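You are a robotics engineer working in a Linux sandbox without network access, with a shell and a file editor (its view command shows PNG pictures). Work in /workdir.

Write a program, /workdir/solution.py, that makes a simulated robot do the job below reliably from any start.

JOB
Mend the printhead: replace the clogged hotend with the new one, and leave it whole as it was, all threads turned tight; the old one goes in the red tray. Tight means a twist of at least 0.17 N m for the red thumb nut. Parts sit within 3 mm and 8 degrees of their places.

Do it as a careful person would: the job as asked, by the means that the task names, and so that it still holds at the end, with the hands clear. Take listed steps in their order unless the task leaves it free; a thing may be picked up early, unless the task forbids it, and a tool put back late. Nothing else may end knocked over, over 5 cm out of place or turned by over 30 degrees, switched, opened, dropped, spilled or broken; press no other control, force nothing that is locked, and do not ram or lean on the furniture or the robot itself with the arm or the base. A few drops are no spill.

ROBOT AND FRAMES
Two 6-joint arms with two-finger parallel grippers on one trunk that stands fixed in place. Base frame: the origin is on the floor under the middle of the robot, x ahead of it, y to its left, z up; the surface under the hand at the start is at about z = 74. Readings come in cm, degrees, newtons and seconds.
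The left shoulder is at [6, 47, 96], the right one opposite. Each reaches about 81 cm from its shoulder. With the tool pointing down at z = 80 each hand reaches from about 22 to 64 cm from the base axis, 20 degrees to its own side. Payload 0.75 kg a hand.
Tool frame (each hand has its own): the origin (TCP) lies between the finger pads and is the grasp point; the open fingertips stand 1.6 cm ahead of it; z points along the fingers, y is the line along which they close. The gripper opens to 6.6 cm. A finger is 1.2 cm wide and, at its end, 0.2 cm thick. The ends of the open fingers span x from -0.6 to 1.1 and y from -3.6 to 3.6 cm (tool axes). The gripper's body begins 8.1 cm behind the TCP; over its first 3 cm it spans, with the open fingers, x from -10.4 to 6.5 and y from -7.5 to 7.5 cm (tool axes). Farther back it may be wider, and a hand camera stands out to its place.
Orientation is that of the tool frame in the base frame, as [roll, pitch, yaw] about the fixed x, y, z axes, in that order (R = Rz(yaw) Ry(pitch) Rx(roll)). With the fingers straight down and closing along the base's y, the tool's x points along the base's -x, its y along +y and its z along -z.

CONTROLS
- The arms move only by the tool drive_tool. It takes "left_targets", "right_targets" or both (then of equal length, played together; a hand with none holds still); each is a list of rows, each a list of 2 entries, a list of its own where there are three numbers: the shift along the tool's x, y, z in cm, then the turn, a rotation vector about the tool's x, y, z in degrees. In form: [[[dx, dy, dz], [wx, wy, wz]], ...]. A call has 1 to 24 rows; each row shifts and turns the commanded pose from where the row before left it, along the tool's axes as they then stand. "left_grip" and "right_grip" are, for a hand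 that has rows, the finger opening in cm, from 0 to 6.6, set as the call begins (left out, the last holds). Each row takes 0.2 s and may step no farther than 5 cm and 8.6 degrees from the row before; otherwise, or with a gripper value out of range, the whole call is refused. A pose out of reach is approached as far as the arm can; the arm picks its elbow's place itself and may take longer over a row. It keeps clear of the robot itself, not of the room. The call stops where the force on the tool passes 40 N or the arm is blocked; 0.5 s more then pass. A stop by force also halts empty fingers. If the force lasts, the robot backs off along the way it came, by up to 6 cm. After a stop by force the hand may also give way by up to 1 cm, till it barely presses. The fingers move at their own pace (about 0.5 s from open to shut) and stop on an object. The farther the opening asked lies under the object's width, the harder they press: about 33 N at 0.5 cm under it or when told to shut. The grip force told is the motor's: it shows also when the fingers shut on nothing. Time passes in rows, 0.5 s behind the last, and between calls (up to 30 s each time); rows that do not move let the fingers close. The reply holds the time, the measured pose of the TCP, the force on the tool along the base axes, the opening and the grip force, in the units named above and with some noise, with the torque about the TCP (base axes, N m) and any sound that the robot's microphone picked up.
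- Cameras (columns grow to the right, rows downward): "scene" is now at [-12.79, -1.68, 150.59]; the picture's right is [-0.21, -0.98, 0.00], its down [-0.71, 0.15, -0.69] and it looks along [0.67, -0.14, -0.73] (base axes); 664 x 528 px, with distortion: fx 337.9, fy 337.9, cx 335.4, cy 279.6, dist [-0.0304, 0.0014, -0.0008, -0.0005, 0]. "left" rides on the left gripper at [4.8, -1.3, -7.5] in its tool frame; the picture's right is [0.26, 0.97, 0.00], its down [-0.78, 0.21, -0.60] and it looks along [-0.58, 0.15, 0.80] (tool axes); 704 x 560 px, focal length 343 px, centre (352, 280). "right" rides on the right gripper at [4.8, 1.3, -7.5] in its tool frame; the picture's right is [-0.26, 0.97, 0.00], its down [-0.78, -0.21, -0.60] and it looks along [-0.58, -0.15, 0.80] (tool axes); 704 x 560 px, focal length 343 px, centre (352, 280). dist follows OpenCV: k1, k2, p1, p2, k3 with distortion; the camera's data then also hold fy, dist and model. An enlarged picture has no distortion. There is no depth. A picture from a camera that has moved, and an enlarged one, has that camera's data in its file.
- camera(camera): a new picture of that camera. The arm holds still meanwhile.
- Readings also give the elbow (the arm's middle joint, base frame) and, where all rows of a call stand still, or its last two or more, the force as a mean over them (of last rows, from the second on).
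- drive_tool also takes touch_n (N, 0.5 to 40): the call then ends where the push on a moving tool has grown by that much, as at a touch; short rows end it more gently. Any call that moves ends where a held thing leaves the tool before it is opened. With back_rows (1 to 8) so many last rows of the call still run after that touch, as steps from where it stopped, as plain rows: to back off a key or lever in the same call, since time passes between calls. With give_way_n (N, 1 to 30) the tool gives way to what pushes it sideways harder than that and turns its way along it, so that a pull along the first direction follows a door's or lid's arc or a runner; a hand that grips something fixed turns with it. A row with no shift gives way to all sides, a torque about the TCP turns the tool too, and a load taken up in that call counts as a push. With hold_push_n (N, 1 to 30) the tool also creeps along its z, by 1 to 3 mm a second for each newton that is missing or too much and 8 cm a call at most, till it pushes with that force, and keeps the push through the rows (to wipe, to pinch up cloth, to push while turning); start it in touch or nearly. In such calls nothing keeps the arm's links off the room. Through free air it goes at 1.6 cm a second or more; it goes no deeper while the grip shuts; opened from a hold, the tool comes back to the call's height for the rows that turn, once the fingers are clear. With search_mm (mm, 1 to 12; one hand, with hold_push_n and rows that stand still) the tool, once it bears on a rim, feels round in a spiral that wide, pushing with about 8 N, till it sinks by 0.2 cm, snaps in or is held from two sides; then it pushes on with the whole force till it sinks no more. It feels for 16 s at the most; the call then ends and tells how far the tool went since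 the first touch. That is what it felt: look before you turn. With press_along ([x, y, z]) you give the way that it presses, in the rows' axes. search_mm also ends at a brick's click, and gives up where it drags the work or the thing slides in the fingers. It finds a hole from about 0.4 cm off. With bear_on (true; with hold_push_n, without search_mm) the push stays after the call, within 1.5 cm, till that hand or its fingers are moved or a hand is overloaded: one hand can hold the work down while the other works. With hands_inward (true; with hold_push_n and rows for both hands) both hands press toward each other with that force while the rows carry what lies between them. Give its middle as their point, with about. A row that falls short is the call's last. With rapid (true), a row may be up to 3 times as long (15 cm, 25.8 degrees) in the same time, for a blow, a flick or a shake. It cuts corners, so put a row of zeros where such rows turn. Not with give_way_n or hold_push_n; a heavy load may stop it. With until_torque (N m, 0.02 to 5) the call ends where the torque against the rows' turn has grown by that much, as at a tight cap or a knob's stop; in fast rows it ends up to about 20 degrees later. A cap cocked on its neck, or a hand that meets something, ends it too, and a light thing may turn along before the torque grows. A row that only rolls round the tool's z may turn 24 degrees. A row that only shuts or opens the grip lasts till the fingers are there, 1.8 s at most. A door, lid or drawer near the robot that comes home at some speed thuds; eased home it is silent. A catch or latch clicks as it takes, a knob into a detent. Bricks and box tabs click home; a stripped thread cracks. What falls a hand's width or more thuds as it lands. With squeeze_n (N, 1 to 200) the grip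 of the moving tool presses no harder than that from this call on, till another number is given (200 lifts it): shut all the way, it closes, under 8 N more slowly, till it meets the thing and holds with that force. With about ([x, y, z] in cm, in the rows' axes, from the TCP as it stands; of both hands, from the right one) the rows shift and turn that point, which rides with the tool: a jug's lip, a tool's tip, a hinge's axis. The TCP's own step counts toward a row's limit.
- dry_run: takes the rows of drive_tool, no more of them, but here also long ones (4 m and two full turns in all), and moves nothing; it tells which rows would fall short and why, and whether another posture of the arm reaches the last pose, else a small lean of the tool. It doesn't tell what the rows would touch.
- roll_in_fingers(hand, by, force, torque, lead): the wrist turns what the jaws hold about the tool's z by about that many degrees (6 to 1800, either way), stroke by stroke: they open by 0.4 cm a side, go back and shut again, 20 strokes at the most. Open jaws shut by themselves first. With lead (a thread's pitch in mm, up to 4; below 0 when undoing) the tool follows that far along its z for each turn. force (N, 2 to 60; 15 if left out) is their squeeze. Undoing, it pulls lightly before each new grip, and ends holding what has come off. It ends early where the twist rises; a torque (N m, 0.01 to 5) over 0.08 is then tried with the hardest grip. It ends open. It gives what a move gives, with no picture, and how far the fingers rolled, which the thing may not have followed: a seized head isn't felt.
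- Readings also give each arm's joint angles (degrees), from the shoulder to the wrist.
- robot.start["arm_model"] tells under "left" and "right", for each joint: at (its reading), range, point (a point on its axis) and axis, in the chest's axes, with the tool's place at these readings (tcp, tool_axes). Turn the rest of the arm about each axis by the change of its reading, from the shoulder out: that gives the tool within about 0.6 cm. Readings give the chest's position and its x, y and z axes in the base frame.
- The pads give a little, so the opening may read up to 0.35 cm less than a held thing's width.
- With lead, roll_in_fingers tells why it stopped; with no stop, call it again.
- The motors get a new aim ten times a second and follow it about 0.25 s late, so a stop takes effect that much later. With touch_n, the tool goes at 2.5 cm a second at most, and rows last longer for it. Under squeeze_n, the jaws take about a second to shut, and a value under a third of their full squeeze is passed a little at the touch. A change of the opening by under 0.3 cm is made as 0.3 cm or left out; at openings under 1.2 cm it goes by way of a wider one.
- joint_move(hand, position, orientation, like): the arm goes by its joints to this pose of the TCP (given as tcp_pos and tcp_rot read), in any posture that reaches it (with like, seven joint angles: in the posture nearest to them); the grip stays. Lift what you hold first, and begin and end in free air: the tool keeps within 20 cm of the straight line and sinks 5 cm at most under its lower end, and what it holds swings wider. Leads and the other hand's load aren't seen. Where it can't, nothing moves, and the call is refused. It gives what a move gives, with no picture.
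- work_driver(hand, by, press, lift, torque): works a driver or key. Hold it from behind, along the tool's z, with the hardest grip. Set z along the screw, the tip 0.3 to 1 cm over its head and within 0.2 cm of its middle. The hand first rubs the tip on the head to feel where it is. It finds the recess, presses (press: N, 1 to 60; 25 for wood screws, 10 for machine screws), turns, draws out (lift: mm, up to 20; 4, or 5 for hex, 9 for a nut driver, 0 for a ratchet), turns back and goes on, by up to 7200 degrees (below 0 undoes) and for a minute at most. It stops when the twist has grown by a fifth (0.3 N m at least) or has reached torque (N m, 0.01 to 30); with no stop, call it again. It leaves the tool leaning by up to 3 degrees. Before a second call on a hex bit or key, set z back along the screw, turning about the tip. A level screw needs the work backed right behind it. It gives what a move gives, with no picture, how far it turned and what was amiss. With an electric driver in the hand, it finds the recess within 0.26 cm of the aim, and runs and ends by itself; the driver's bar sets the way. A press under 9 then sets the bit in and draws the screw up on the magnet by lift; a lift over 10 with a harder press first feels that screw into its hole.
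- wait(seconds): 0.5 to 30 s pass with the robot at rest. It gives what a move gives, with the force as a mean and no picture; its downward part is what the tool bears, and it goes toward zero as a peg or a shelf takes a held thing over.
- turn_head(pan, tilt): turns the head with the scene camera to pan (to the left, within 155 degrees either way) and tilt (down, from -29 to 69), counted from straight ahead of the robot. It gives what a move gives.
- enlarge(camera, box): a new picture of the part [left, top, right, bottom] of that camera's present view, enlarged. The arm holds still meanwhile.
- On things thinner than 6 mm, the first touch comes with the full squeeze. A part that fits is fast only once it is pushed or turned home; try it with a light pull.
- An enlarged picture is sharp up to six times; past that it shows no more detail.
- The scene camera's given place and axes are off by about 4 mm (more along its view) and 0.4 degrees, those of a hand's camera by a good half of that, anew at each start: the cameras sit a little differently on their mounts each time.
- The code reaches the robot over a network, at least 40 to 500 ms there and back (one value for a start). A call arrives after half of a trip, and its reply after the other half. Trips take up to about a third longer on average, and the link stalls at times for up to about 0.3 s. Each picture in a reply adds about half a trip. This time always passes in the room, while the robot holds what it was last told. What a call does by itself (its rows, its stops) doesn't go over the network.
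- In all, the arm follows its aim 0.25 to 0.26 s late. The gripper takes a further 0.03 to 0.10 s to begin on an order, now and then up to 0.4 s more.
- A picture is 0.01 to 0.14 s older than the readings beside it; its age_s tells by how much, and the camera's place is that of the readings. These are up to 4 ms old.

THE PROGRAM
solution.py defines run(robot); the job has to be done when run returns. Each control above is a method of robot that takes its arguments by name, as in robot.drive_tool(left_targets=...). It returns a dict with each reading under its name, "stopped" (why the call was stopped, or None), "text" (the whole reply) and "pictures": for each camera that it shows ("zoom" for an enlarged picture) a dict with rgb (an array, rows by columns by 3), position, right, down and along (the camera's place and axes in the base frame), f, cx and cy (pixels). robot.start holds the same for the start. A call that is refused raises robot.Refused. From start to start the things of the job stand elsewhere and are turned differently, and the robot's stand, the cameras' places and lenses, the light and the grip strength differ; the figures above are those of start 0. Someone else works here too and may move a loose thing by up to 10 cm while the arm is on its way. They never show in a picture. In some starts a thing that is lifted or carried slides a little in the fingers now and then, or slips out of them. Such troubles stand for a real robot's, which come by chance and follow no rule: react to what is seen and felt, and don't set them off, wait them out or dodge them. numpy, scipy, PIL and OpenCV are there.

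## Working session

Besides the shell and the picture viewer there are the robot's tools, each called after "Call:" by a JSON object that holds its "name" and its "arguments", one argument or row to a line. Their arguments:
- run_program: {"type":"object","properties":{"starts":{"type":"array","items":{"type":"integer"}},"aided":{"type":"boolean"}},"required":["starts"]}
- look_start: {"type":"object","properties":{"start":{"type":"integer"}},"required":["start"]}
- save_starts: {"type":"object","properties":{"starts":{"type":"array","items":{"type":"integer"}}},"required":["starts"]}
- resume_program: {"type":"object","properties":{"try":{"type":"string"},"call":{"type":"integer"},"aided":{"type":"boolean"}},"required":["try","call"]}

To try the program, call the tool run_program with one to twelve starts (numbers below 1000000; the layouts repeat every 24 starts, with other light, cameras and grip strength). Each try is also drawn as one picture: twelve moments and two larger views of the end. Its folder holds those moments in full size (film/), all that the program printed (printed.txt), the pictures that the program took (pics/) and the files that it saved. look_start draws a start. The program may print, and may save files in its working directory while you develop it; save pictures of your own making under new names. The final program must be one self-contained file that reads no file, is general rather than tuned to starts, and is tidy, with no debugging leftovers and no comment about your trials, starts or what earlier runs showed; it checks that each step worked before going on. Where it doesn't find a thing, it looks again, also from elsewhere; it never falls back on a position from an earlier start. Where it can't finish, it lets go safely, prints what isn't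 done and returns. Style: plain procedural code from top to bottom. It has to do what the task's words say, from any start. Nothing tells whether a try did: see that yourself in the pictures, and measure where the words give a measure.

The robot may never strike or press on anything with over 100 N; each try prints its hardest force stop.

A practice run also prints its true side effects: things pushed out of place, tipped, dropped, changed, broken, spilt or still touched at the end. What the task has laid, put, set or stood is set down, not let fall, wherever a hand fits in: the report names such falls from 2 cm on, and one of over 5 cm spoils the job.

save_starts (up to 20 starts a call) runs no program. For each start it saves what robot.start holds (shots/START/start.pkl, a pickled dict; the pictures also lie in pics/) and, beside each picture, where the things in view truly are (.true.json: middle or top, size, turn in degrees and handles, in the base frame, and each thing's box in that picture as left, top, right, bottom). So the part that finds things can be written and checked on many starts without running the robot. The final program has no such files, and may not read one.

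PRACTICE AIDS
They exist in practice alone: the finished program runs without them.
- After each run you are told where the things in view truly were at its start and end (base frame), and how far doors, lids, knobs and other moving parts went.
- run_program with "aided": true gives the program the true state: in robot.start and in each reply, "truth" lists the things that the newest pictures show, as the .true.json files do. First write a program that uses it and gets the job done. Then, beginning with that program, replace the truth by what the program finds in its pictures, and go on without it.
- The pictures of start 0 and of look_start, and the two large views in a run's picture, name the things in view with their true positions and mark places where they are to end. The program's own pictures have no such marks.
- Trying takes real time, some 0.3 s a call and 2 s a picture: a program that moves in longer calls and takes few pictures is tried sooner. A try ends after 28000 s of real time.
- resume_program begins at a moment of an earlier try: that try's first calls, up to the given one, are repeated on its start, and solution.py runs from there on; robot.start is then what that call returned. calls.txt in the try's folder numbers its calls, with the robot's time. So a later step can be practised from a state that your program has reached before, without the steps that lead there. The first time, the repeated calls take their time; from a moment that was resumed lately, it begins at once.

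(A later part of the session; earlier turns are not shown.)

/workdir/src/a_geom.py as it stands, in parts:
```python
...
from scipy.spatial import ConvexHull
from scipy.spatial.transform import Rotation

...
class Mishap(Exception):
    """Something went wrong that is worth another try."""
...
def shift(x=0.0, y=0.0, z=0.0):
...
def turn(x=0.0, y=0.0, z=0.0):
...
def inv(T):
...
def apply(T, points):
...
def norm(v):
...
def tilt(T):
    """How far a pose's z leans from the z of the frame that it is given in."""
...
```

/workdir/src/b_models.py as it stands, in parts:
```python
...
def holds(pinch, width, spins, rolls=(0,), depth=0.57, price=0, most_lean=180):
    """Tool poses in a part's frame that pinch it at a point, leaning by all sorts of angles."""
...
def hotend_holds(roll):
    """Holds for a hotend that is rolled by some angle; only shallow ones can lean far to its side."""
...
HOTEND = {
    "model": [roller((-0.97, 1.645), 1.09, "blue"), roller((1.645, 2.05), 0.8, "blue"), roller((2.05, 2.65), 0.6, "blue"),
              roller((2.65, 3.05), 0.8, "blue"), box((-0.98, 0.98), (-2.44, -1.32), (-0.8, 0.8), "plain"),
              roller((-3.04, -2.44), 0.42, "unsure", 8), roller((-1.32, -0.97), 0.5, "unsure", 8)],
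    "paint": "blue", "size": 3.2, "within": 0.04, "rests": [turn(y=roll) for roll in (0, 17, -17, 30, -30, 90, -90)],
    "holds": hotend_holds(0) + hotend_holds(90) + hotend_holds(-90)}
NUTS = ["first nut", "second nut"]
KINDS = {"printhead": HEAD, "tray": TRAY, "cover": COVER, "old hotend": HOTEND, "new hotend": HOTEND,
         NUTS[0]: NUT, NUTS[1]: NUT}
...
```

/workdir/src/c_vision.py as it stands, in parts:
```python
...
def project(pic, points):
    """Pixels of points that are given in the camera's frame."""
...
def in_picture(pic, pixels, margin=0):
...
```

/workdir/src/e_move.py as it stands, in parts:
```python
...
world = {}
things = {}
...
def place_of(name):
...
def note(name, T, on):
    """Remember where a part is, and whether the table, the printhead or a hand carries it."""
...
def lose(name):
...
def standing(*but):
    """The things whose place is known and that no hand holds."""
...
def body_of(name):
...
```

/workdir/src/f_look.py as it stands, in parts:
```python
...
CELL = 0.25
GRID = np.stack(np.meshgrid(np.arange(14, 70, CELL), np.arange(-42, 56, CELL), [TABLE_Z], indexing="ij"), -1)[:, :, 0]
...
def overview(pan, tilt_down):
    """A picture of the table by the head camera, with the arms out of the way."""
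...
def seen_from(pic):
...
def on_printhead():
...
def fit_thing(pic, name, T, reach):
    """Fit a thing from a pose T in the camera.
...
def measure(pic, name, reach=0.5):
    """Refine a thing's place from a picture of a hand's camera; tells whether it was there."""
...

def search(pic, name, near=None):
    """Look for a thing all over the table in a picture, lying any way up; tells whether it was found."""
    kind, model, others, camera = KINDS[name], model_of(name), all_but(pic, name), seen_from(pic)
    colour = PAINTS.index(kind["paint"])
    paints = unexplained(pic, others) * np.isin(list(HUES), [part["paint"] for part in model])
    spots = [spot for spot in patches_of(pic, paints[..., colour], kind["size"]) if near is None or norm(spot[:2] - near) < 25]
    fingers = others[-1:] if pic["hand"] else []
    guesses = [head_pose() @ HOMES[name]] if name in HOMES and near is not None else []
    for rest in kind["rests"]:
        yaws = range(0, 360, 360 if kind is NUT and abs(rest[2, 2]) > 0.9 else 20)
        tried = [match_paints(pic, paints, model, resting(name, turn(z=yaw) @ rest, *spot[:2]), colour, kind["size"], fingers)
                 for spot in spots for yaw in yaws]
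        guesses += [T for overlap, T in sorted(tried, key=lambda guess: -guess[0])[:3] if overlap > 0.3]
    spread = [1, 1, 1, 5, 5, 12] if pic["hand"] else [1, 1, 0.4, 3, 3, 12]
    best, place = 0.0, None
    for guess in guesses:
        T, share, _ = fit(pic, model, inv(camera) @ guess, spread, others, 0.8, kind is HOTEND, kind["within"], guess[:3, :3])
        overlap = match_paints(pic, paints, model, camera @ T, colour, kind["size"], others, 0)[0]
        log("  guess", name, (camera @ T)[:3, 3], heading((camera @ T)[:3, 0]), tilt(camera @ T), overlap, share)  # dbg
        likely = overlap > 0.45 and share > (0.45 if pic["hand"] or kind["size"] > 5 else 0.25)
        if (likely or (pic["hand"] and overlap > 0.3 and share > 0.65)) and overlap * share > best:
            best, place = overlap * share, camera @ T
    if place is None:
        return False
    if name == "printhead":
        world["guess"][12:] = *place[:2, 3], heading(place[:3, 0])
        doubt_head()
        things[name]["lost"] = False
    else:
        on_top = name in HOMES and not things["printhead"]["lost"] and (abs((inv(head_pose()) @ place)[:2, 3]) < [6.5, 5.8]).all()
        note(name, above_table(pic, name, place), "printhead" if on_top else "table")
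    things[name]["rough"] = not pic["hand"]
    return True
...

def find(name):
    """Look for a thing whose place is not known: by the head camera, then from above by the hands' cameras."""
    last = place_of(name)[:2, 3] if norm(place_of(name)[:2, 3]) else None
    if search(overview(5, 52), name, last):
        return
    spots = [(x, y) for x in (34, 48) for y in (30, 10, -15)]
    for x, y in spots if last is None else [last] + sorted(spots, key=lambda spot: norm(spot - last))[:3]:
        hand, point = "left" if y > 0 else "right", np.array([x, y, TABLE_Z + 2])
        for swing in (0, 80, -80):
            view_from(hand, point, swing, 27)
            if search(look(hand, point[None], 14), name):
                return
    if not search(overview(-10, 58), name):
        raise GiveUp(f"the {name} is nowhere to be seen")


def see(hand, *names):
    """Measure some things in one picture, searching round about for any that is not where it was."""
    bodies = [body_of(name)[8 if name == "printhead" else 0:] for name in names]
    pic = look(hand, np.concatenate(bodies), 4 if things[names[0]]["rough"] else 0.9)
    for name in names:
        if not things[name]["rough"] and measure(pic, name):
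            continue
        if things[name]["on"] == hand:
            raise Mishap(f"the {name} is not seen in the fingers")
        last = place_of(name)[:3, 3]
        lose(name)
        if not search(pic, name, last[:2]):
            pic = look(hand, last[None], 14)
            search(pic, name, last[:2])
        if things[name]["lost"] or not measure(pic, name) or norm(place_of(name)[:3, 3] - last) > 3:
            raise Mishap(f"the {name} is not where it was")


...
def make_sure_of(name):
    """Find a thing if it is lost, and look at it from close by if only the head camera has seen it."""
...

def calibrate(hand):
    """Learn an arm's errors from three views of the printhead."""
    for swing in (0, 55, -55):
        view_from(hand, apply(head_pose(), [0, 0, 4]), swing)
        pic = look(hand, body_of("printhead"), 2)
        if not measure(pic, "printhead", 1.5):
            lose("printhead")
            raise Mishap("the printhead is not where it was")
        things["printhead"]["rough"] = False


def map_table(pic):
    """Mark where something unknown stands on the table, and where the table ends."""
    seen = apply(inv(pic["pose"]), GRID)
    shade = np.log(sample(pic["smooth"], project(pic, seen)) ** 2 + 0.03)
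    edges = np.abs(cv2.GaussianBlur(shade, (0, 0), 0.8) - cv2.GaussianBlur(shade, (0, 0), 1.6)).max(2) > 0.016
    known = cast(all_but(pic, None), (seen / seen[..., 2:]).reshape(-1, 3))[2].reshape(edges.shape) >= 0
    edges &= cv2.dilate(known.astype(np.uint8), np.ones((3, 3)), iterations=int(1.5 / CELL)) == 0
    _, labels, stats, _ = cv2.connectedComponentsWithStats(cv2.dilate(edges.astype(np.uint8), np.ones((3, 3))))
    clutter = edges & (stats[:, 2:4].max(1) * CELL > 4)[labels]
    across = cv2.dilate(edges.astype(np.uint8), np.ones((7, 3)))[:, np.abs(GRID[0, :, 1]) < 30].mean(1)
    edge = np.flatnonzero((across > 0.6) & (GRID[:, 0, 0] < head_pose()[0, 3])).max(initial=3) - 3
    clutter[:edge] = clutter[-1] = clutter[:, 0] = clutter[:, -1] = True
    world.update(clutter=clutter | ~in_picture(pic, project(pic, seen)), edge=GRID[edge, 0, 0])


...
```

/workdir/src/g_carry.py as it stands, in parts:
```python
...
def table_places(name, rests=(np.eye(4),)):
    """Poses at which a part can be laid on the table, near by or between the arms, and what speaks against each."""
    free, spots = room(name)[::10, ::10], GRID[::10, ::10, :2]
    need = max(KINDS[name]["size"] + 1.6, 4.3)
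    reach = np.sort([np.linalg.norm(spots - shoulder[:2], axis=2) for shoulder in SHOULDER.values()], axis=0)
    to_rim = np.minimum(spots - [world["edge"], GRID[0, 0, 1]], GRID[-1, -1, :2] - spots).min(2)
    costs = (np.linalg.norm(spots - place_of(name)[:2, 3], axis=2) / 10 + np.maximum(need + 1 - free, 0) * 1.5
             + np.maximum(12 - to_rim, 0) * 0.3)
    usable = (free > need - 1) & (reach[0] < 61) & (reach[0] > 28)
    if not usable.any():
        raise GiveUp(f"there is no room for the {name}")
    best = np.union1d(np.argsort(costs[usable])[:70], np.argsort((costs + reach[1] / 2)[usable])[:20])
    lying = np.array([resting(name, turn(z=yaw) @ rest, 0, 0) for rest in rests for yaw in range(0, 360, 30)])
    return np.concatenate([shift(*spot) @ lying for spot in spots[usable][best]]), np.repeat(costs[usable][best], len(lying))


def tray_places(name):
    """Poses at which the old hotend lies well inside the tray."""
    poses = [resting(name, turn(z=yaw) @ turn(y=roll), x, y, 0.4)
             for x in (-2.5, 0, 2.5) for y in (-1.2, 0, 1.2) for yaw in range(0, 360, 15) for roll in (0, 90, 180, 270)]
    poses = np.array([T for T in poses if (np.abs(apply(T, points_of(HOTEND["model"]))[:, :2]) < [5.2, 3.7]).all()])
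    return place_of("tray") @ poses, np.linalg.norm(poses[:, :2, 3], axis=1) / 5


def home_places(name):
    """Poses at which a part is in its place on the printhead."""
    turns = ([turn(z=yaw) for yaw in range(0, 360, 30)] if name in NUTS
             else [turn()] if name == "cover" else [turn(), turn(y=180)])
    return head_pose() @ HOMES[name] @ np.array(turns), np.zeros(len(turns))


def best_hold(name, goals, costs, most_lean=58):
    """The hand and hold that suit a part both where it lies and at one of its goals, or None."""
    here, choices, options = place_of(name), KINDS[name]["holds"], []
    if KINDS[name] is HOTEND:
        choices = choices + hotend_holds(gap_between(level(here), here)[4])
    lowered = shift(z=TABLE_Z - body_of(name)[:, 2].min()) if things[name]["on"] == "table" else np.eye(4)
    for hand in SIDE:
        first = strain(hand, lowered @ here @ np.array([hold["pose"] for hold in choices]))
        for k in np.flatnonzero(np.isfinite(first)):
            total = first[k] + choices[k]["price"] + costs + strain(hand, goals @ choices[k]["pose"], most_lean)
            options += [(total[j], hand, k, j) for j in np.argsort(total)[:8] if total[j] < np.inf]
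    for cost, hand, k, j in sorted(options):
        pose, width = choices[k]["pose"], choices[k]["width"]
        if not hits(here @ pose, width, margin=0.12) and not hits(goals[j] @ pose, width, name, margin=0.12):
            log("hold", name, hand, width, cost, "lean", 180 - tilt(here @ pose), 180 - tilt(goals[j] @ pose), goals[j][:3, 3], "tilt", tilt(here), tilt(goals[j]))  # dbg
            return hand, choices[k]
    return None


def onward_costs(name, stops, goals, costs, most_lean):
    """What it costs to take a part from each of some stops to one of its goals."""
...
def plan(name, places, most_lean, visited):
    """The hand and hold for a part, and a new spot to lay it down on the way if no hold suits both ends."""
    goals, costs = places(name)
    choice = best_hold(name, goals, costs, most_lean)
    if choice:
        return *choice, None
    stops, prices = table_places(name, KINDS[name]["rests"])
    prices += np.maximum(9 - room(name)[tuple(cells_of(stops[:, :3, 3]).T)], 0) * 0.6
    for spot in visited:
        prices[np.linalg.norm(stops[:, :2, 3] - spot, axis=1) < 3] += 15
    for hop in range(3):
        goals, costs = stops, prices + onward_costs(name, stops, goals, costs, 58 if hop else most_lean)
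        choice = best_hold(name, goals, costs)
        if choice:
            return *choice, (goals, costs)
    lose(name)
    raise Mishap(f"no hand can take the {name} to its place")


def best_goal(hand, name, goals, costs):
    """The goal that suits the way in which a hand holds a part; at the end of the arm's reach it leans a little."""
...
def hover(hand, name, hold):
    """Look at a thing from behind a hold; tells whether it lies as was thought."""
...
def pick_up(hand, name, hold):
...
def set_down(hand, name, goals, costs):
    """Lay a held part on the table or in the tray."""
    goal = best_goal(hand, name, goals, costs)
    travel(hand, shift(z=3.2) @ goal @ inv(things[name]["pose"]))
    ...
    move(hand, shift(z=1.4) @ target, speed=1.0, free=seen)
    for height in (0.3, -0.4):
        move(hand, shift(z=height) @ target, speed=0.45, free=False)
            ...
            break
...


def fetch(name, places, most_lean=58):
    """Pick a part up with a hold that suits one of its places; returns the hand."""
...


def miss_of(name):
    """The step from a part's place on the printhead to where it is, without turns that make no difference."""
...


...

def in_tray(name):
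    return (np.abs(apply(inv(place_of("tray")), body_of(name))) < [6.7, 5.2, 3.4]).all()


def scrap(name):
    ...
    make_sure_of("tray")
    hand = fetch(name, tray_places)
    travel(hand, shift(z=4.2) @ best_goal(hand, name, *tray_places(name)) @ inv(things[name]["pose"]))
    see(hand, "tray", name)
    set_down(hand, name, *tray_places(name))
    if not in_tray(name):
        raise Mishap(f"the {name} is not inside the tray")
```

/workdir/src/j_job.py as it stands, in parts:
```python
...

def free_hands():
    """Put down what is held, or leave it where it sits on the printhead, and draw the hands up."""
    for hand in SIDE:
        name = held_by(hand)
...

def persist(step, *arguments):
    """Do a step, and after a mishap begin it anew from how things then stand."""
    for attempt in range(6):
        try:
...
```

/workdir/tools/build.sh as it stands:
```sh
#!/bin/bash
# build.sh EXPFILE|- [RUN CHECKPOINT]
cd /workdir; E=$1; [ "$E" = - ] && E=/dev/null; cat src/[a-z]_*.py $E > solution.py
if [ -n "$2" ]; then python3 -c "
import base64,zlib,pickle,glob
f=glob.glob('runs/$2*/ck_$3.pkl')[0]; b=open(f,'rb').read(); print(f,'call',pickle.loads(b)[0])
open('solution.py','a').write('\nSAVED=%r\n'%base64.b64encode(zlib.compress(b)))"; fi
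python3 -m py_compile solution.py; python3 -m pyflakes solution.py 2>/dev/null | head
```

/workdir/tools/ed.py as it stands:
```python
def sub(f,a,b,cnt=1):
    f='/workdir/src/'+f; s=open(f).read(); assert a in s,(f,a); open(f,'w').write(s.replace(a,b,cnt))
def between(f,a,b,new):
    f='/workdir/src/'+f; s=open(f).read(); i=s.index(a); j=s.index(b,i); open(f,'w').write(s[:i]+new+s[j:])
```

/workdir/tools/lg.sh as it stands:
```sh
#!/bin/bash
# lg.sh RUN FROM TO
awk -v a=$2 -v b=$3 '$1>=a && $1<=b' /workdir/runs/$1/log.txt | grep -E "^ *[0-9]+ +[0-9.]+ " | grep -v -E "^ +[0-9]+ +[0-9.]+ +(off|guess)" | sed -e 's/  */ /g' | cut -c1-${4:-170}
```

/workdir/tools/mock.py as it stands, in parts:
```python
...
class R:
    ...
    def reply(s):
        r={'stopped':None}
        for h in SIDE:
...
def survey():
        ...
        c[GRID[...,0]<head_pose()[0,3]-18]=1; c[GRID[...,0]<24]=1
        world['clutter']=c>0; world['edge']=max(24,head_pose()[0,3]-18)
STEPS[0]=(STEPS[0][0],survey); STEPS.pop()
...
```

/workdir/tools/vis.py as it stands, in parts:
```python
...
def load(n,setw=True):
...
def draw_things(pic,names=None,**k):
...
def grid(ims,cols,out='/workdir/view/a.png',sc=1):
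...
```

```bash
cd /workdir && cat > /tmp/e.py <<'EOF'
exec(open('/workdir/tools/ed.py').read())
sub('f_look.py','''def search(pic, name, near=None):
    """Look for a thing all over the table in a picture, lying any way up; tells whether it was found."""''','''def locate(pic, name, near):
    """The pose at which a picture shows a thing, anywhere on the table and lying any way up, or None."""''')
sub('f_look.py','''    if place is None:
        return False
    if name == "printhead":''','''    return place


def search(pic, name, near=None):
    """Look for a lost thing in a picture; tells whether it was found."""
    place = locate(pic, name, near)
    if place is None:
        return False
    if name == "printhead":''')
sub('f_look.py','''        if things[name]["lost"] or not measure(pic, name) or norm(place_of(name)[:3, 3] - last) > 3:
            raise''','''        if things[name]["lost"] or not measure(pic, name) or norm(place_of(name)[:3, 3] - last) > 3:
            things[name]["rough"] = True
            raise''')
sub('f_look.py','''def calibrate(hand):''','''def take_stock():
    """Look over the table for things that have been moved."""
    pic = overview(5, 52)
    for name in standing(*on_printhead()):
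        last = place_of(name)[:2, 3]
        place = locate(pic, name, last)
        if place is not None and 2 < norm(place[:2, 3] - last) < 13:
            log("moved", name, last, place[:2, 3])  # dbg
            search(pic, name, last)


def calibrate(hand):''')
sub('f_look.py','''    world.update(clutter=clutter | ~in_picture(pic, project(pic, seen)), edge=GRID[edge, 0, 0])''',
'''    world.update(clutter=clutter | ~in_picture(pic, project(pic, seen)), edge=GRID[edge, 0, 0],
                 to_speck=cv2.distanceTransform(1 - edges.astype(np.uint8), cv2.DIST_L2, 5) * CELL)''')
sub('f_look.py','''"""Mark where something unknown stands on the table, and where the table ends."""''','''"""Mark where something unknown stands on the table, how far smaller specks are, and where the table ends."""''')
sub('g_carry.py','''             + np.maximum(12 - to_rim, 0) * 0.3)''','''             + np.maximum(12 - to_rim, 0) * 0.3 + np.maximum(reach[0] - 52, 0) * 0.25
             + np.maximum(KINDS[name]["size"] + 1.5 - world["to_speck"][::10, ::10], 0))''')
sub('g_carry.py','for height in (0.3, -0.4):','for height in (0.3, -0.05, -0.4):')
sub('g_carry.py','''"""The hand and hold for a part, and a new spot to lay it down on the way if no hold suits both ends."""''',
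 '''"""The hand and hold for a part, and new spots to lay it down on the way if no hold suits both ends; or None."""''')
sub('g_carry.py','''    lose(name)
    raise Mishap(f"no hand can take the {name} to its place")


def best_goal''','''    return None


def best_goal''')
between('g_carry.py','def fetch(','def miss_of(','''def neighbours(name):
    """The things on the table that stand close to a part, the nearest first."""
    gaps = {other: cdist(body_of(name)[:, :2], body_of(other)[:, :2]).min() for other in standing(name, *on_printhead())}
    return sorted((other for other in gaps if gaps[other] < 4), key=gaps.get)


def fetch(name, places, most_lean=58, may_clear=True):
    """Pick a part up with a hold that suits one of its places, moving aside what is in the way; returns the hand."""
    make_sure_of(name)
    visited = []
    for _ in range(10):
        for other in neighbours(name):
            make_sure_of(other)
        choice = plan(name, places, most_lean, visited)
        loose = [other for other in neighbours(name) if may_clear and "holds" in KINDS[other]]
        if not choice and not loose:
            lose(name)
            raise Mishap(f"no hand can take the {name} to its place")
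        if not choice:
            set_down(fetch(loose[0], table_places, may_clear=False), loose[0], *table_places(loose[0]))
            continue
        hand, hold, stop = choice
        if hover(hand, name, hold):
            visited.append(place_of(name)[:2, 3])
            pick_up(hand, name, hold)
            if stop is None:
                return hand
            set_down(hand, name, *stop)
    raise Mishap(f"the {name} could not be taken the right way")


''')
sub('a_geom.py','from scipy.spatial.transform','from scipy.spatial.distance import cdist\nfrom scipy.spatial.transform')
sub('j_job.py','''        find(name)
    map_table(pic)''','''        find(name)
        things[name]["rough"] = True
    map_table(pic)''')
sub('j_job.py','''                free_hands()
            return''','''                free_hands()
                take_stock()
            return''')
sub('j_job.py','for attempt in range(6):','for attempt in range(8):')
EOF
python3 /tmp/e.py; cat > /tmp/t.py <<'EOF'
exec(open('/workdir/tools/vis.py').read())
import re
L=log
def log(*a): pass
for r in sorted(glob.glob('/workdir/runs/02[3-5]_*')):
    p=None; names=['p001']
    for l in open(r+'/log.txt'):
        m=re.search(r'\[(p\d+)\]',l)
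        if m: p=m.group(1)
        if 'measure tray' in l and p not in names: names.append(p)
    out=[]
    for n in names:
        d,pic=load(r+'/'+n+'.pkl')
        P=locate(pic,'tray',None)
        if P is None: out.append('NONE'); continue
        T,sh,_=fit_thing(pic,'tray',inv(seen_from(pic))@P,0.3); P=seen_from(pic)@T
        out.append('%s %.2f %s'%(n,sh,P[:3,3].round(1)))
    print(r[-11:],*out,sep=' | ')
EOF
python3 /tmp/t.py; tools/lg.sh 025_start37 227 262 190 | grep "measure\|MISH\|\[p"
```

```text
023_start21 | p001 0.87 [ 43.9 -14.4  74. ] | p040 0.88 [ 43.  -15.4  74.1] | p049 0.97 [ 42.8 -17.6  73.9]
023_start26 | p001 0.94 [ 47.9 -11.7  74. ] | p040 0.82 [ 46.8 -11.7  74.2] | p044 1.00 [ 46.6 -11.7  74. ]
023_start28 | p001 0.86 [ 50.8 -22.5  73.9] | p040 0.89 [ 50.3 -22.6  74.1] | p044 0.98 [ 50.3 -22.7  73.9]
023_start29 | p001 0.88 [ 54.6 -11.   73.9] | p040 0.89 [ 55.  -11.2  74.1] | p049 0.50 [ 55.  -11.8  74.4]
024_start30 | p001 0.88 [ 48.5 -17.5  73.9] | p040 0.85 [ 47.6 -18.1  74.1] | p049 1.00 [ 47.7 -18.3  74. ]
024_start31 | p001 0.91 [39.1 -8.4 73.9] | p037 0.77 [39.  -8.6 74. ] | p041 0.98 [38.9 -8.3 74.1] | NONE
024_start33 | p001 0.92 [52.1 -9.2 73.9] | p040 0.88 [52.1 -9.6 74.1] | p049 1.00 [52.2 -9.6 74. ]
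024_start35 | p001 0.86 [ 42.7 -12.9  73.8] | p037 0.95 [ 43.7 -11.4  74.2] | p041 0.90 [ 42.8 -13.5  74. ]
024_start36 | p001 0.90 [56.3 -7.7 73.9] | p037 0.80 [56.  -8.1 74.1] | NONE
025_start37 | p001 0.84 [ 46.5 -16.1  73.8] | p048 0.68 [ 47.  -16.2  74.2]
025_start38 | p001 0.92 [ 49.5 -19.7  73.9] | p040 0.87 [ 49.6 -19.8  74.1] | p044 0.88 [ 49.4 -21.1  74.1]
025_start39 | p001 0.83 [ 44.1 -13.   74. ] | p037 0.88 [ 43.9 -13.4  74.2] | p041 1.00 [ 44.  -13.2  74.2]
025_start40 | p001 0.87 [ 52.  -17.5  73.9] | p040 0.86 [ 51.7 -17.9  74.1] | p044 0.95 [ 53.2 -21.   74.1]
025_start41 | p001 0.84 [ 50.2 -18.   73.9] | p037 0.82 [ 50.8 -18.5  74.1] | p041 1.00 [ 50.9 -18.4  74. ]
025_start42 | p001 0.96 [ 42.3 -11.1  73.9] | p040 0.90 [ 42.1 -11.3  74.2] | p044 0.82 [ 42.4 -11.   73.9]
025_start43 | p001 0.85 [ 46.6 -12.7  73.8] | p041 0.88 [ 45.5 -12.8  74.1] | p050 0.98 [ 45.5 -12.6  74. ]
025_start44 | p001 0.85 [ 45.2 -12.9  73.8] | p037 0.96 [ 45.  -12.9  74.1]
 227 397.8 r 7 pos [ 47.91 -16.48 80.76] spin 38 F [-5.4, -4.3, -1.0] Tz 0.02 gap 0.00 26N stopped in row 7 (right hand): the held thing left the tool; the commanded pose is now the measured
 227 397.8 MISHAP the old hotend slipped out of the fingers Traceback (most recent call last):
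 235 408.2 [p054]
 237 412.6 [p055]
 237 412.6 measure old hotend table 0.51 innov [ 0. -0.01 0.01 -0.09 0.12 0.01] [ 51.91 -21.12 75.27]
 237 412.6 MISHAP no hand can take the old hotend to its place Traceback (most recent call last):
 245 438.9 [p056]
 247 443.3 [p057]
 247 443.3 measure old hotend table 0.50 innov [ 0.01 -0.01 0.02 -0.03 0.63 0.17] [ 51.36 -21.11 75.78]
 247 443.3 MISHAP no hand can take the old hotend to its place Traceback (most recent call last):
 255 469.2 [p058]
 257 473.8 [p059]
 257 473.8 measure old hotend table 0.48 innov [ 0. -0.01 0.01 -0.09 -0.72 -0.27] [ 51.87 -21.19 75.31]
 257 473.8 MISHAP the old hotend is not where it was Traceback (most recent call last):
 260 479.1 MISHAP no hand can take the old hotend to its place Traceback (most recent call last):
```

```bash
cd /workdir && cat > /tmp/t.py <<'EOF'
exec(open('/workdir/tools/vis.py').read())
L=log
def log(*a):
    if a[0]=='hold': L(*a)
HOTEND['rests']+= [turn(x=a)@turn(y=r) for a in (22,-22) for r in (0,90)]
ims=[]
for n in ('p054','p055','p057','p059'):
    d,pic=load('025_start37/'+n); world['blocked']=[]
    note('tray',shift(47.0,-16.6,74)@turn(z=96),'table')
    if pic['hand']: measure(pic,'tray'); print('tray',place_of('tray')[:3,3])
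    lose('old hotend'); print(search(pic,'old hotend'),place_of('old hotend')[:3,3],tilt(place_of('old hotend')))
    if pic['hand']:
        def debug_measure(pic,name,e,T,share): print('  share',share)
        measure(pic,'old hotend'); P=place_of('old hotend'); print('  ',P[:3,3],P[:3,1], apply(inv(place_of('tray')),P[:3,3]))
        print('  hold',best_hold('old hotend',*tray_places('old hotend')) is not None)
        H=HOTEND['holds']; HOTEND['holds']=H+holds((0,2.35,0),1.6,(-90,90),(0,),price=10,most_lean=42)+holds((0,1.0,0),2.1,(-90,90),(0,),price=5,most_lean=42)
        print('  hold',best_hold('old hotend',*tray_places('old hotend')) is not None); HOTEND['holds']=H
        ims.append(draw_things(pic,['tray','old hotend']))
grid(ims,3,sc=0.6)
EOF
python3 /tmp/t.py
```

```text
True [ 50.3  -20.59  75.64] 21.95255202717125
tray [ 47.17 -16.79  74.  ]
True [ 51.42 -21.06  75.48] 18.195060060423963
  share 0.7130434782608696
   [ 51.44 -21.05  75.46] [ 0.8  -0.53  0.29] [-4.76 -3.7   1.46]
  hold False
  hold False
  share 0.9323671497584541
tray [ 47.2  -16.78  74.  ]
True [ 51.58 -21.02  75.27] 20.91558236915478
  share 0.6581196581196581
   [ 51.51 -21.    75.38] [ 0.76 -0.54  0.36] [-4.73 -3.74  1.38]
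  hold False
  hold False
  share 0.9270833333333334
tray [ 47.23 -16.78  74.  ]
True [ 51.51 -21.02  75.45] 88.17987898403402
  share 0.6124031007751938
   [ 51.46 -21.04  75.5 ] [ 0.75 -0.54  0.38] [-4.76 -3.67  1.5 ]
  hold False
  hold False
```

View /workdir/view/a.png

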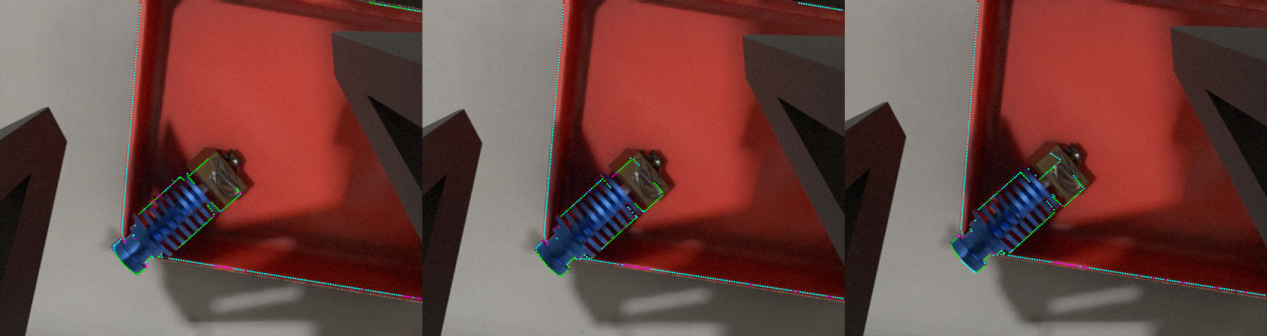

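```bash
cd /workdir && cat > /tmp/e.py <<'EOF'
exec(open('/workdir/tools/ed.py').read())
sub('b_models.py','''    "holds": hotend_holds(0)''','''    "propped": [turn(x=22), turn(x=-22)], "holds": hotend_holds(0)''')
sub('f_look.py','''    for rest in kind["rests"]:''','''    for rest in kind["rests"] + kind.get("propped", []):''')
between('g_carry.py','def in_tray(','    hand = fetch(name, tray_places)','''def in_tray(points):
    return (np.abs(apply(inv(place_of("tray")), points)) < [6.7, 5.2, 3.4]).all()


def scrap(name):
    """Lay the old hotend in the tray."""
    for thing in ("tray", name):
        if things[thing]["lost"]:
            find(thing)
    if in_tray(body_of(name)):
        return
    make_sure_of("tray")
    make_sure_of(name)
    if in_tray(place_of(name)[:3, 3]) and not best_hold(name, *tray_places(name)):
        print(f"The {name} lies in the tray but leans on its rim, where the fingers do not get round it.")
        return
''')
sub('g_carry.py','''    if not in_tray(name):''','''    if not in_tray(body_of(name)):''')
sub('g_carry.py','shift(z=4.2) @ best_goal','shift(z=7) @ best_goal')
EOF
python3 /tmp/e.py; sed -i "s/r={'stopped':None}/r={'stopped':None,'text':''}/; s/world\['clutter'\]=c>0;/world['clutter']=c>0; world['to_speck']=np.full(c.shape,9.);/" tools/mock.py; tools/build.sh -; time python3 tools/mock.py 2>&1 | cut -c1-230
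```

```text
layout 0     drag left 3.00 lean 8.00 by [-9.  1.  0.] clear 2.80 1.75 4.73
    drag left 3.00 lean 8.00 by [ 9. -1.  0.] clear 1.75 1.75 0.21
The printhead is mended.
   sim 438 s, 233 calls, cpu 2.0 left over [0. 0.] cov:l0/0 old:l32/32 new:l0/0 cov:l0/0 fir:l0/0 sec:l0/0
layout 1 The printhead is mended.
   sim 412 s, 216 calls, cpu 1.7 left over [0. 0.] cov:l0/0 old:r8/8 new:l0/0 cov:l0/0 fir:l0/0 sec:l0/0
layout 2     drag left 3.00 lean 0.00 by [-4.  3.  0.] clear 5.25 3.50 2.66
    drag left 3.00 lean 0.00 by [ 4. -3.  0.] clear 3.50 3.50 0.16
The printhead is mended.
   sim 455 s, 252 calls, cpu 7.9 left over [-0. -0.] cov:l0/0 old:l0/0 old:r0/0 new:l0/0 cov:l0/0 fir:l0/0 sec:l0/0
layout 3 The printhead is mended.
   sim 430 s, 233 calls, cpu 6.9 left over [0. 0.] cov:l0/0 old:r18/1 old:r8/9 new:l0/0 cov:l0/0 fir:l0/0 sec:l0/0
layout 4     drag right 3.00 lean 0.00 by [-3. -1.  0.] clear 3.25 3.25 1.71
    drag right 3.00 lean 0.00 by [3. 1. 0.] clear 4.74 3.25 0.13
The printhead is mended.
   sim 471 s, 242 calls, cpu 2.1 left over [ 0. -0.] cov:r0/0 old:r0/0 new:l9/9 cov:r0/0 fir:l0/0 sec:r0/0
layout 5     drag left 3.00 lean 0.00 by [-5.  1.  0.] clear 2.75 2.00 2.65
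    drag left 3.00 lean 0.00 by [ 5. -1.  0.] clear 2.15 2.00 0.10
The printhead is mended.
   sim 465 s, 253 calls, cpu 6.2 left over [0. 0.] cov:l0/0 old:l0/0 old:r8/8 new:l0/0 cov:l0/0 fir:l0/0 sec:l0/0
layout 6     drag left 3.00 lean 0.00 by [-1.  4.  0.] clear 6.44 2.70 2.13
    drag left 3.00 lean 0.00 by [ 1. -4.  0.] clear 2.70 2.70 0.07
The printhead is mended.
   sim 453 s, 253 calls, cpu 6.8 left over [-0. -0.] cov:l0/0 old:l0/0 old:r8/8 new:l0/0 cov:l0/0 fir:l0/0 sec:l0/0
layout 7 The printhead is mended.
   sim 397 s, 215 calls, cpu 1.7 left over [0. 0.] cov:l0/0 old:l12/12 new:l0/0 cov:l0/0 fir:l0/0 sec:l0/0
layout 8 The printhead is mended.
   sim 424 s, 218 calls, cpu 1.9 left over [0. 0.] cov:l0/0 old:r0/0 new:l0/0 cov:l0/0 fir:l0/0 sec:r0/0
layout 9     drag left 3.00 lean 0.00 by [-2.  1.  0.] clear 2.00 2.00 1.22
    drag left 3.00 lean 0.00 by [ 2. -1.  0.] clear 3.25 2.00 0.10
The printhead is mended.
   sim 460 s, 253 calls, cpu 7.2 left over [-0. -0.] cov:l0/0 old:l8/8 old:r0/0 new:l0/0 cov:l0/0 fir:l0/0 sec:l0/0
layout 10     drag left 3.00 lean 0.00 by [-3.  3.  0.] clear 6.84 4.30 2.16
    drag left 3.00 lean 0.00 by [ 3. -3.  0.] clear 4.30 4.30 0.04
The printhead is mended.
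   sim 464 s, 254 calls, cpu 7.4 left over [-0.  0.] cov:l0/0 old:l12/12 old:r0/0 new:l0/0 cov:l0/0 fir:l0/0 sec:l0/0
layout 11 The printhead is mended.
   sim 411 s, 217 calls, cpu 2.1 left over [0. 0.] cov:l0/0 old:r26/26 new:l0/0 cov:l0/0 fir:l0/0 sec:l0/0
layout 12 The printhead is mended.
   sim 434 s, 234 calls, cpu 6.1 left over [0. 0.] cov:l8/8 old:l12/12 old:r8/8 new:l0/0 cov:l8/8 fir:l0/0 sec:l0/0
layout 13 The printhead is mended.
   sim 428 s, 218 calls, cpu 1.9 left over [0. 0.] cov:l0/0 old:r0/0 new:l0/0 cov:l0/0 fir:l0/0 sec:r0/0
layout 14     drag right 3.00 lean 0.00 by [-2. -3.  0.] clear 5.80 5.25 1.85
    drag right 3.00 lean 0.00 by [2. 3. 0.] clear 5.25 5.25 0.04
The printhead is mended.
   sim 452 s, 236 calls, cpu 2.1 left over [ 0. -0.] cov:l8/8 old:r0/0 new:l8/8 cov:l8/8 fir:r0/0 sec:r0/0
layout 15 The printhead is mended.
   sim 416 s, 216 calls, cpu 1.9 left over [0. 0.] cov:l0/0 old:r0/0 new:l0/0 cov:l0/0 fir:l0/0 sec:l0/0
layout 16     drag left 3.00 lean 0.00 by [-2.  1.  0.] clear 3.25 2.25 1.12
    drag left 3.00 lean 0.00 by [ 2. -1.  0.] clear 2.25 2.25 0.00
The printhead is mended.
   sim 444 s, 237 calls, cpu 2.1 left over [-0. -0.] cov:l0/0 old:r18/18 new:l0/0 cov:l0/0 fir:l0/0 sec:l0/0
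layout 17     drag right 3.00 lean 0.00 by [-2.  0.  0.] clear 5.09 5.09 1.11
    drag right 3.00 lean 0.00 by [2. 0. 0.] clear 5.84 5.09 0.11
The printhead is mended.
   sim 467 s, 241 calls, cpu 2.2 left over [ 0. -0.] cov:r0/0 old:r0/0 new:l0/0 cov:r0/0 fir:l0/0 sec:r0/0
layout 18     drag left 3.00 lean 0.00 by [-3.  3.  0.] clear 2.05 2.05 2.14
    drag left 3.00 lean 0.00 by [ 3. -3.  0.] clear 4.25 2.05 0.02
The printhead is mended.
   sim 436 s, 236 calls, cpu 2.1 left over [-0.  0.] cov:l0/0 old:l24/24 new:l0/0 cov:l0/0 fir:l0/0 sec:l0/0
layout 19     drag left 3.00 lean 0.00 by [-2.  2.  0.] clear 4.55 2.10 1.46
    drag left 3.00 lean 0.00 by [ 2.01 -1.99  0.  ] clear 2.10 2.10 0.05
The printhead is mended.
   sim 461 s, 254 calls, cpu 7.5 left over [0. 0.] cov:l0/0 old:l0/0 old:r0/0 new:l0/0 cov:l0/0 fir:l0/0 sec:l0/0
layout 20 The printhead is mended.
   sim 437 s, 234 calls, cpu 8.3 left over [0. 0.] cov:l0/0 old:l8/8 old:r0/0 new:l0/0 cov:l0/0 fir:l0/0 sec:l0/0
layout 21     drag left 3.47 lean 8.00 by [-6.  3.  0.] clear 4.30 1.50 3.57
    drag left 3.47 lean 8.00 by [ 6. -3.  0.] clear 1.50 1.50 0.21
The printhead is mended.
   sim 471 s, 256 calls, cpu 7.6 left over [ 0. -0.] cov:l8/8 old:l8/8 old:r0/0 new:l0/0 cov:l8/8 fir:l0/0 sec:l0/0
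layout 22     drag right 3.00 lean 0.00 by [-4. -3.  0.] clear 1.80 1.80 2.66
    drag right 3.00 lean 0.00 by [4. 3. 0.] clear 4.10 1.80 0.16
The printhead is mended.
   sim 447 s, 237 calls, cpu 2.1 left over [0. 0.] cov:r0/0 old:r0/0 new:l18/18 cov:r0/0 fir:r0/0 sec:r0/0
layout 23 The printhead is mended.
   sim 422 s, 217 calls, cpu 1.9 left over [0. 0.] cov:l0/0 old:r0/0 new:l0/0 cov:l0/0 fir:l0/0 sec:r0/0
real	1m40.293s
user	1m39.496s
sys	0m0.147s
```

Call:
{"name": "run_program", "arguments": {
  "starts": [44,37,38,25,27,52,47,24],
  "aided": true
}}

```text
start 44: the program ran to its end; ended at 668 s after 461 calls; force stops 0; side effects: none; picture: runs/027_start44/film.png
truly, at the start (base frame, cm): printhead middle [37.6, 8.5, 77.1], turned -110.0 degrees; new hotend middle [51.0, 26.8, 75.7], turned 29.0 degrees; fan cover middle [37.5, 8.5, 78.1], turned -110.0 degrees; red thumb nut middle [40.0, 10.9, 80.6], turned -110.0 degrees; red thumb nut middle [37.8, 5.1, 80.6], turned -110.0 degrees; clogged hotend middle [36.7, 8.8, 77.4], turned -110.0 degrees; red tray top [44.8, -12.9, 74.4], turned -125.0 degrees; spares board middle [43.9, 35.5, 75.1], turned -89.0 degrees; red tray middle [44.8, -12.9, 75.2], turned -125.0 degrees
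truly, at the end (base frame, cm): printhead middle [37.1, 8.9, 77.1], turned -113.0 degrees; new hotend middle [36.3, 9.4, 77.4], turned -114.0 degrees; fan cover middle [37.0, 9.0, 78.1], turned -113.0 degrees; red thumb nut middle [39.6, 11.2, 80.6], turned 74.0 degrees; red thumb nut middle [37.2, 5.5, 80.6], turned 76.0 degrees; clogged hotend middle [45.3, -12.8, 75.5], turned -170.0 degrees; red tray top [44.8, -12.9, 74.4], turned -125.0 degrees; spares board middle [43.9, 35.5, 75.1], turned -89.0 degrees; red tray middle [44.8, -12.9, 75.2], turned -125.0 degrees
The printhead is mended.

start 37: the program ran to its end; ended at 725 s after 449 calls; force stops 0; side effects: none; picture: runs/027_start37/film.png
truly, at the start (base frame, cm): printhead middle [30.8, 0.3, 77.1], turned -73.0 degrees; new hotend middle [44.3, 20.8, 75.7], turned 142.0 degrees; fan cover middle [30.7, 0.3, 78.1], turned -73.0 degrees; red thumb nut middle [31.2, 3.7, 80.6], turned -73.0 degrees; red thumb nut middle [33.0, -2.2, 80.6], turned -73.0 degrees; clogged hotend middle [29.9, 0.1, 77.4], turned -73.0 degrees; red tray top [47.2, -16.9, 74.4], turned -84.0 degrees; red tray middle [47.2, -16.9, 75.2], turned -84.0 degrees; spares board middle [47.5, 32.8, 75.1], turned -96.0 degrees
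truly, at the end (base frame, cm): printhead middle [30.8, -0.3, 77.1], turned -73.0 degrees; new hotend middle [29.9, -0.6, 77.4], turned -73.0 degrees; fan cover middle [30.7, -0.4, 78.1], turned -72.0 degrees; red thumb nut middle [31.3, 3.1, 80.6], turned 139.0 degrees; red thumb nut middle [33.1, -2.9, 80.6], turned 111.0 degrees; clogged hotend middle [47.4, -16.4, 75.5], turned -99.0 degrees; red tray top [47.2, -16.9, 74.4], turned -84.0 degrees; spares board middle [47.5, 32.8, 75.1], turned -96.0 degrees; red tray middle [47.2, -16.9, 75.2], turned -84.0 degrees; orange t-shirt middle [61.1, -57.2, 77.6], its own corners (two of the hem, then the upper outer ends) [[61.6, -65.1, 74.5], [60.7, -57.9, 74.5], [70.9, -52.2, 74.5], [53.4, -62.7, 74.5]], the middle of its top edge [63.4, -48.8, 74.9], 21% lying open
The printhead is mended.

start 38: the program ran to its end; ended at 677 s after 435 calls; force stops 0; side effects: none; picture: runs/027_start38/film.png
truly, at the start (base frame, cm): printhead middle [39.6, -1.2, 77.1], turned -131.0 degrees; new hotend middle [50.8, 27.2, 75.7], turned -136.0 degrees; fan cover middle [39.5, -1.1, 78.1], turned -131.0 degrees; red thumb nut middle [42.7, 0.2, 80.6], turned -131.0 degrees; red thumb nut middle [38.7, -4.5, 80.6], turned -131.0 degrees; clogged hotend middle [38.9, -0.6, 77.4], turned -131.0 degrees; red tray top [49.5, -19.5, 74.4], turned -103.0 degrees; red tray middle [49.5, -19.5, 75.2], turned -103.0 degrees; spares board middle [47.2, 27.7, 75.1], turned -111.0 degrees
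truly, at the end (base frame, cm): printhead middle [39.3, -2.8, 77.1], turned -138.0 degrees; new hotend middle [38.7, -2.1, 77.4], turned -138.0 degrees; fan cover middle [39.2, -2.7, 78.1], turned -138.0 degrees; red thumb nut middle [42.5, -1.7, 80.6], turned 55.0 degrees; red thumb nut middle [37.9, -5.9, 80.6], turned -63.0 degrees; clogged hotend middle [49.1, -19.7, 75.5], turned -163.0 degrees; red tray top [49.5, -19.5, 74.4], turned -103.0 degrees; spares board middle [47.2, 27.7, 75.1], turned -111.0 degrees; red tray middle [49.5, -19.5, 75.2], turned -103.0 degrees
The printhead is mended.

start 25: the program ran to its end; ended at 736 s after 487 calls; force stops 0; side effects: none; picture: runs/027_start25/film.png
truly, at the start (base frame, cm): printhead middle [38.2, 3.9, 77.1], turned -51.0 degrees; new hotend middle [36.0, 35.4, 75.7], turned 39.0 degrees; fan cover middle [38.1, 3.9, 78.1], turned -51.0 degrees; red thumb nut middle [37.4, 7.2, 80.6], turned -51.0 degrees; red thumb nut middle [41.3, 2.4, 80.6], turned -51.0 degrees; clogged hotend middle [37.5, 3.4, 77.4], turned -51.0 degrees; red tray top [44.9, -19.3, 74.4], turned -56.0 degrees; red tray middle [44.9, -19.3, 75.2], turned -56.0 degrees; spares board middle [36.3, 33.9, 75.1], turned -101.0 degrees
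truly, at the end (base frame, cm): printhead middle [37.8, 5.1, 77.1], turned -50.0 degrees; new hotend middle [37.1, 4.5, 77.4], turned -49.0 degrees; fan cover middle [37.6, 5.0, 78.1], turned -49.0 degrees; red thumb nut middle [36.8, 8.4, 80.6], turned 147.0 degrees; red thumb nut middle [40.9, 3.6, 80.6], turned 152.0 degrees; clogged hotend middle [45.0, -19.5, 75.5], turned -71.0 degrees; red tray top [44.9, -19.3, 74.4], turned -56.0 degrees; spares board middle [36.3, 33.9, 75.1], turned -101.0 degrees; red tray middle [44.9, -19.3, 75.2], turned -56.0 degrees; orange t-shirt middle [61.1, -52.2, 77.6], its own corners (two of the hem, then the upper outer ends) [[61.5, -60.1, 74.5], [60.7, -52.9, 74.5], [70.9, -47.3, 74.5], [53.4, -57.7, 74.5]], the middle of its top edge [63.3, -43.8, 74.9], 21% lying open; laundry bin middle [62.0, -52.5, 78.2], turned 0.0 degrees
The printhead is mended.

start 27: the program ran to its end; ended at 671 s after 477 calls; force stops 0; side effects: none; picture: runs/027_start27/film.png
truly, at the start (base frame, cm): printhead middle [37.6, 6.3, 77.1], turned -123.0 degrees; new hotend middle [43.4, 37.4, 75.7], turned -107.0 degrees; fan cover middle [37.5, 6.4, 78.1], turned -123.0 degrees; red thumb nut middle [40.5, 8.1, 80.6], turned -123.0 degrees; red thumb nut middle [37.1, 2.9, 80.6], turned -123.0 degrees; clogged hotend middle [36.8, 6.8, 77.4], turned -123.0 degrees; red tray top [47.8, -14.5, 74.4], turned -101.0 degrees; spares board middle [43.4, 36.4, 75.1], turned -96.0 degrees; red tray middle [47.8, -14.5, 75.2], turned -101.0 degrees; printhead leaflet middle [73.0, 14.7, 87.3], turned -104.0 degrees
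truly, at the end (base frame, cm): printhead middle [37.2, 6.7, 77.1], turned -122.0 degrees; new hotend middle [36.4, 7.2, 77.4], turned -122.0 degrees; fan cover middle [37.1, 6.7, 78.1], turned -122.0 degrees; red thumb nut middle [40.0, 8.6, 80.6], turned 30.0 degrees; red thumb nut middle [36.7, 3.3, 80.6], turned 46.0 degrees; clogged hotend middle [48.1, -14.4, 75.5], turned -177.0 degrees; red tray top [47.8, -14.5, 74.4], turned -101.0 degrees; spares board middle [43.4, 36.4, 75.1], turned -96.0 degrees; orange t-shirt middle [61.1, -52.2, 77.6], its own corners (two of the hem, then the upper outer ends) [[61.5, -60.1, 74.5], [60.7, -52.9, 74.5], [70.9, -47.3, 74.5], [53.4, -57.7, 74.5]], the middle of its top edge [63.3, -43.8, 74.9], 21% lying open; red tray middle [47.8, -14.5, 75.2], turned -101.0 degrees; laundry bin middle [62.0, -52.5, 78.2], turned 0.0 degrees
Trying again: the second nut is not where it was.
The printhead is mended.

start 52: the program ran to its end; ended at 758 s after 531 calls; force stops 0; side effects: none; picture: runs/027_start52/film.png
truly, at the start (base frame, cm): printhead middle [40.8, -1.1, 77.1], turned -42.0 degrees; new hotend middle [45.9, 24.2, 75.7], turned 175.0 degrees; fan cover middle [40.7, -1.2, 78.1], turned -42.0 degrees; red thumb nut middle [39.5, 2.0, 80.6], turned -42.0 degrees; red thumb nut middle [44.1, -2.1, 80.6], turned -42.0 degrees; clogged hotend middle [40.2, -1.8, 77.4], turned -42.0 degrees; red tray top [50.2, -22.9, 74.4], turned -96.0 degrees; red tray middle [50.2, -22.9, 75.2], turned -96.0 degrees; spares board middle [46.4, 27.0, 75.1], turned -82.0 degrees
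truly, at the end (base frame, cm): printhead middle [40.4, -0.8, 77.1], turned -52.0 degrees; new hotend middle [39.7, -1.4, 77.4], turned -52.0 degrees; fan cover middle [40.3, -0.8, 78.1], turned -52.0 degrees; red thumb nut middle [39.7, 2.6, 80.6], turned 127.0 degrees; red thumb nut middle [43.4, -2.4, 80.6], turned 147.0 degrees; clogged hotend middle [50.4, -23.1, 75.5], turned -67.0 degrees; red tray top [50.2, -22.9, 74.4], turned -96.0 degrees; spares board middle [46.4, 27.0, 75.1], turned -82.0 degrees; red tray middle [50.2, -22.9, 75.2], turned -96.0 degrees
Trying again: the cover is not seen in the fingers.
Trying again: the cover is not where it was.
The printhead is mended.

start 47: the program ran to its end; ended at 111 s after 95 calls; force stops 0; side effects: none; picture: runs/027_start47/film.png
truly, at the start (base frame, cm): printhead middle [40.0, -0.1, 77.1], turned -89.0 degrees; new hotend middle [32.3, 14.4, 75.7], turned -39.0 degrees; fan cover middle [39.8, -0.1, 78.1], turned -89.0 degrees; red thumb nut middle [41.3, 3.0, 80.6], turned -89.0 degrees; red thumb nut middle [41.5, -3.2, 80.6], turned -89.0 degrees; clogged hotend middle [39.1, -0.1, 77.4], turned -89.0 degrees; red tray top [47.1, -20.8, 74.4], turned -76.0 degrees; red tray middle [47.1, -20.8, 75.2], turned -76.0 degrees; spares board middle [39.8, 27.9, 75.1], turned -93.0 degrees
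truly, at the end (base frame, cm): printhead middle [40.0, -0.1, 77.1], turned -89.0 degrees; new hotend middle [32.3, 14.4, 75.7], turned -39.0 degrees; fan cover middle [39.8, -0.1, 78.1], turned -89.0 degrees; red thumb nut middle [41.3, 3.0, 80.6], turned -89.0 degrees; red thumb nut middle [41.5, -3.2, 80.6], turned -89.0 degrees; clogged hotend middle [39.1, -0.1, 77.4], turned -89.0 degrees; red tray top [47.1, -20.8, 74.4], turned -76.0 degrees; spares board middle [39.8, 27.9, 75.1], turned -93.0 degrees; red tray middle [47.1, -20.8, 75.2], turned -76.0 degrees; orange t-shirt middle [61.1, -57.2, 77.6], its own corners (two of the hem, then the upper outer ends) [[61.5, -65.1, 74.5], [60.7, -57.9, 74.5], [70.9, -52.3, 74.5], [53.4, -62.7, 74.5]], the middle of its top edge [63.3, -48.8, 74.9], 21% lying open
Trying again: the printhead is not where it was.
Trying again: the printhead is not where it was.
Trying again: the printhead is not where it was.
Trying again: the printhead is not where it was.
Trying again: the printhead is not where it was.
Trying again: the printhead is not where it was.
Trying again: the printhead is not where it was.
Trying again: the printhead is not where it was.
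Stopped: it went wrong too often. Not done: get the right hand ready, get the left hand ready, take off the first nut, take off the second nut, take off the cover, put the old hotend in the tray, fit the new hotend, fit the cover, tighten the first nut, tighten the second nut, put the printhead back, check the tray.

start 24: the program ran to its end; ended at 788 s after 565 calls; force stops 0; side effects: none; picture: runs/027_start24/film.png
truly, at the start (base frame, cm): printhead middle [53.2, 10.1, 77.1], turned -52.0 degrees; new hotend middle [48.5, 25.2, 75.7], turned -143.0 degrees; fan cover middle [53.1, 10.0, 78.1], turned -52.0 degrees; red thumb nut middle [52.4, 13.4, 80.6], turned -52.0 degrees; red thumb nut middle [56.2, 8.5, 80.6], turned -52.0 degrees; clogged hotend middle [52.4, 9.5, 77.4], turned -52.0 degrees; red tray top [40.4, -12.3, 74.4], turned -59.0 degrees; red tray middle [40.4, -12.3, 75.2], turned -59.0 degrees; spares board middle [43.9, 37.8, 75.1], turned -78.0 degrees
truly, at the end (base frame, cm): printhead middle [46.4, 14.4, 77.1], turned -48.0 degrees; new hotend middle [45.7, 13.8, 77.4], turned -48.0 degrees; fan cover middle [46.3, 14.3, 78.1], turned -48.0 degrees; red thumb nut middle [45.3, 17.7, 80.6], turned -138.0 degrees; red thumb nut middle [44.3, 35.7, 75.7], turned 3.0 degrees; clogged hotend middle [40.5, -12.6, 75.5], turned -134.0 degrees; red tray top [40.4, -12.3, 74.4], turned -59.0 degrees; spares board middle [43.9, 38.0, 75.1], turned -78.0 degrees; orange t-shirt middle [61.1, -47.2, 77.6], its own corners (two of the hem, then the upper outer ends) [[61.6, -55.1, 74.5], [60.7, -47.9, 74.5], [70.9, -42.2, 74.5], [53.4, -52.7, 74.5]], the middle of its top edge [63.4, -38.8, 74.9], 21%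 lying open; red tray middle [40.4, -12.3, 75.2], turned -59.0 degrees; laundry bin middle [62.0, -47.5, 78.2], turned 0.0 degrees
Trying again: the new hotend is not where it was.
Trying again: the new hotend is not where it was.
Trying again: the new hotend is not where it was.
Trying again: the new hotend is not where it was.
Trying again: the new hotend is not where it was.
Trying again: the new hotend is not where it was.
Trying again: the first nut has shifted in the fingers.
Trying again: the second nut is not where it was.
Trying again: the second nut is not where it was.
Trying again: the second nut is not where it was.
Trying again: the second nut is not where it was.
Trying again: the second nut is not where it was.
Trying again: the second nut is not where it was.
Trying again: the second nut is not where it was.
Trying again: the second nut is not where it was.
Stopped: it went wrong too often. Not done: tighten the second nut, put the printhead back, check the tray.
```

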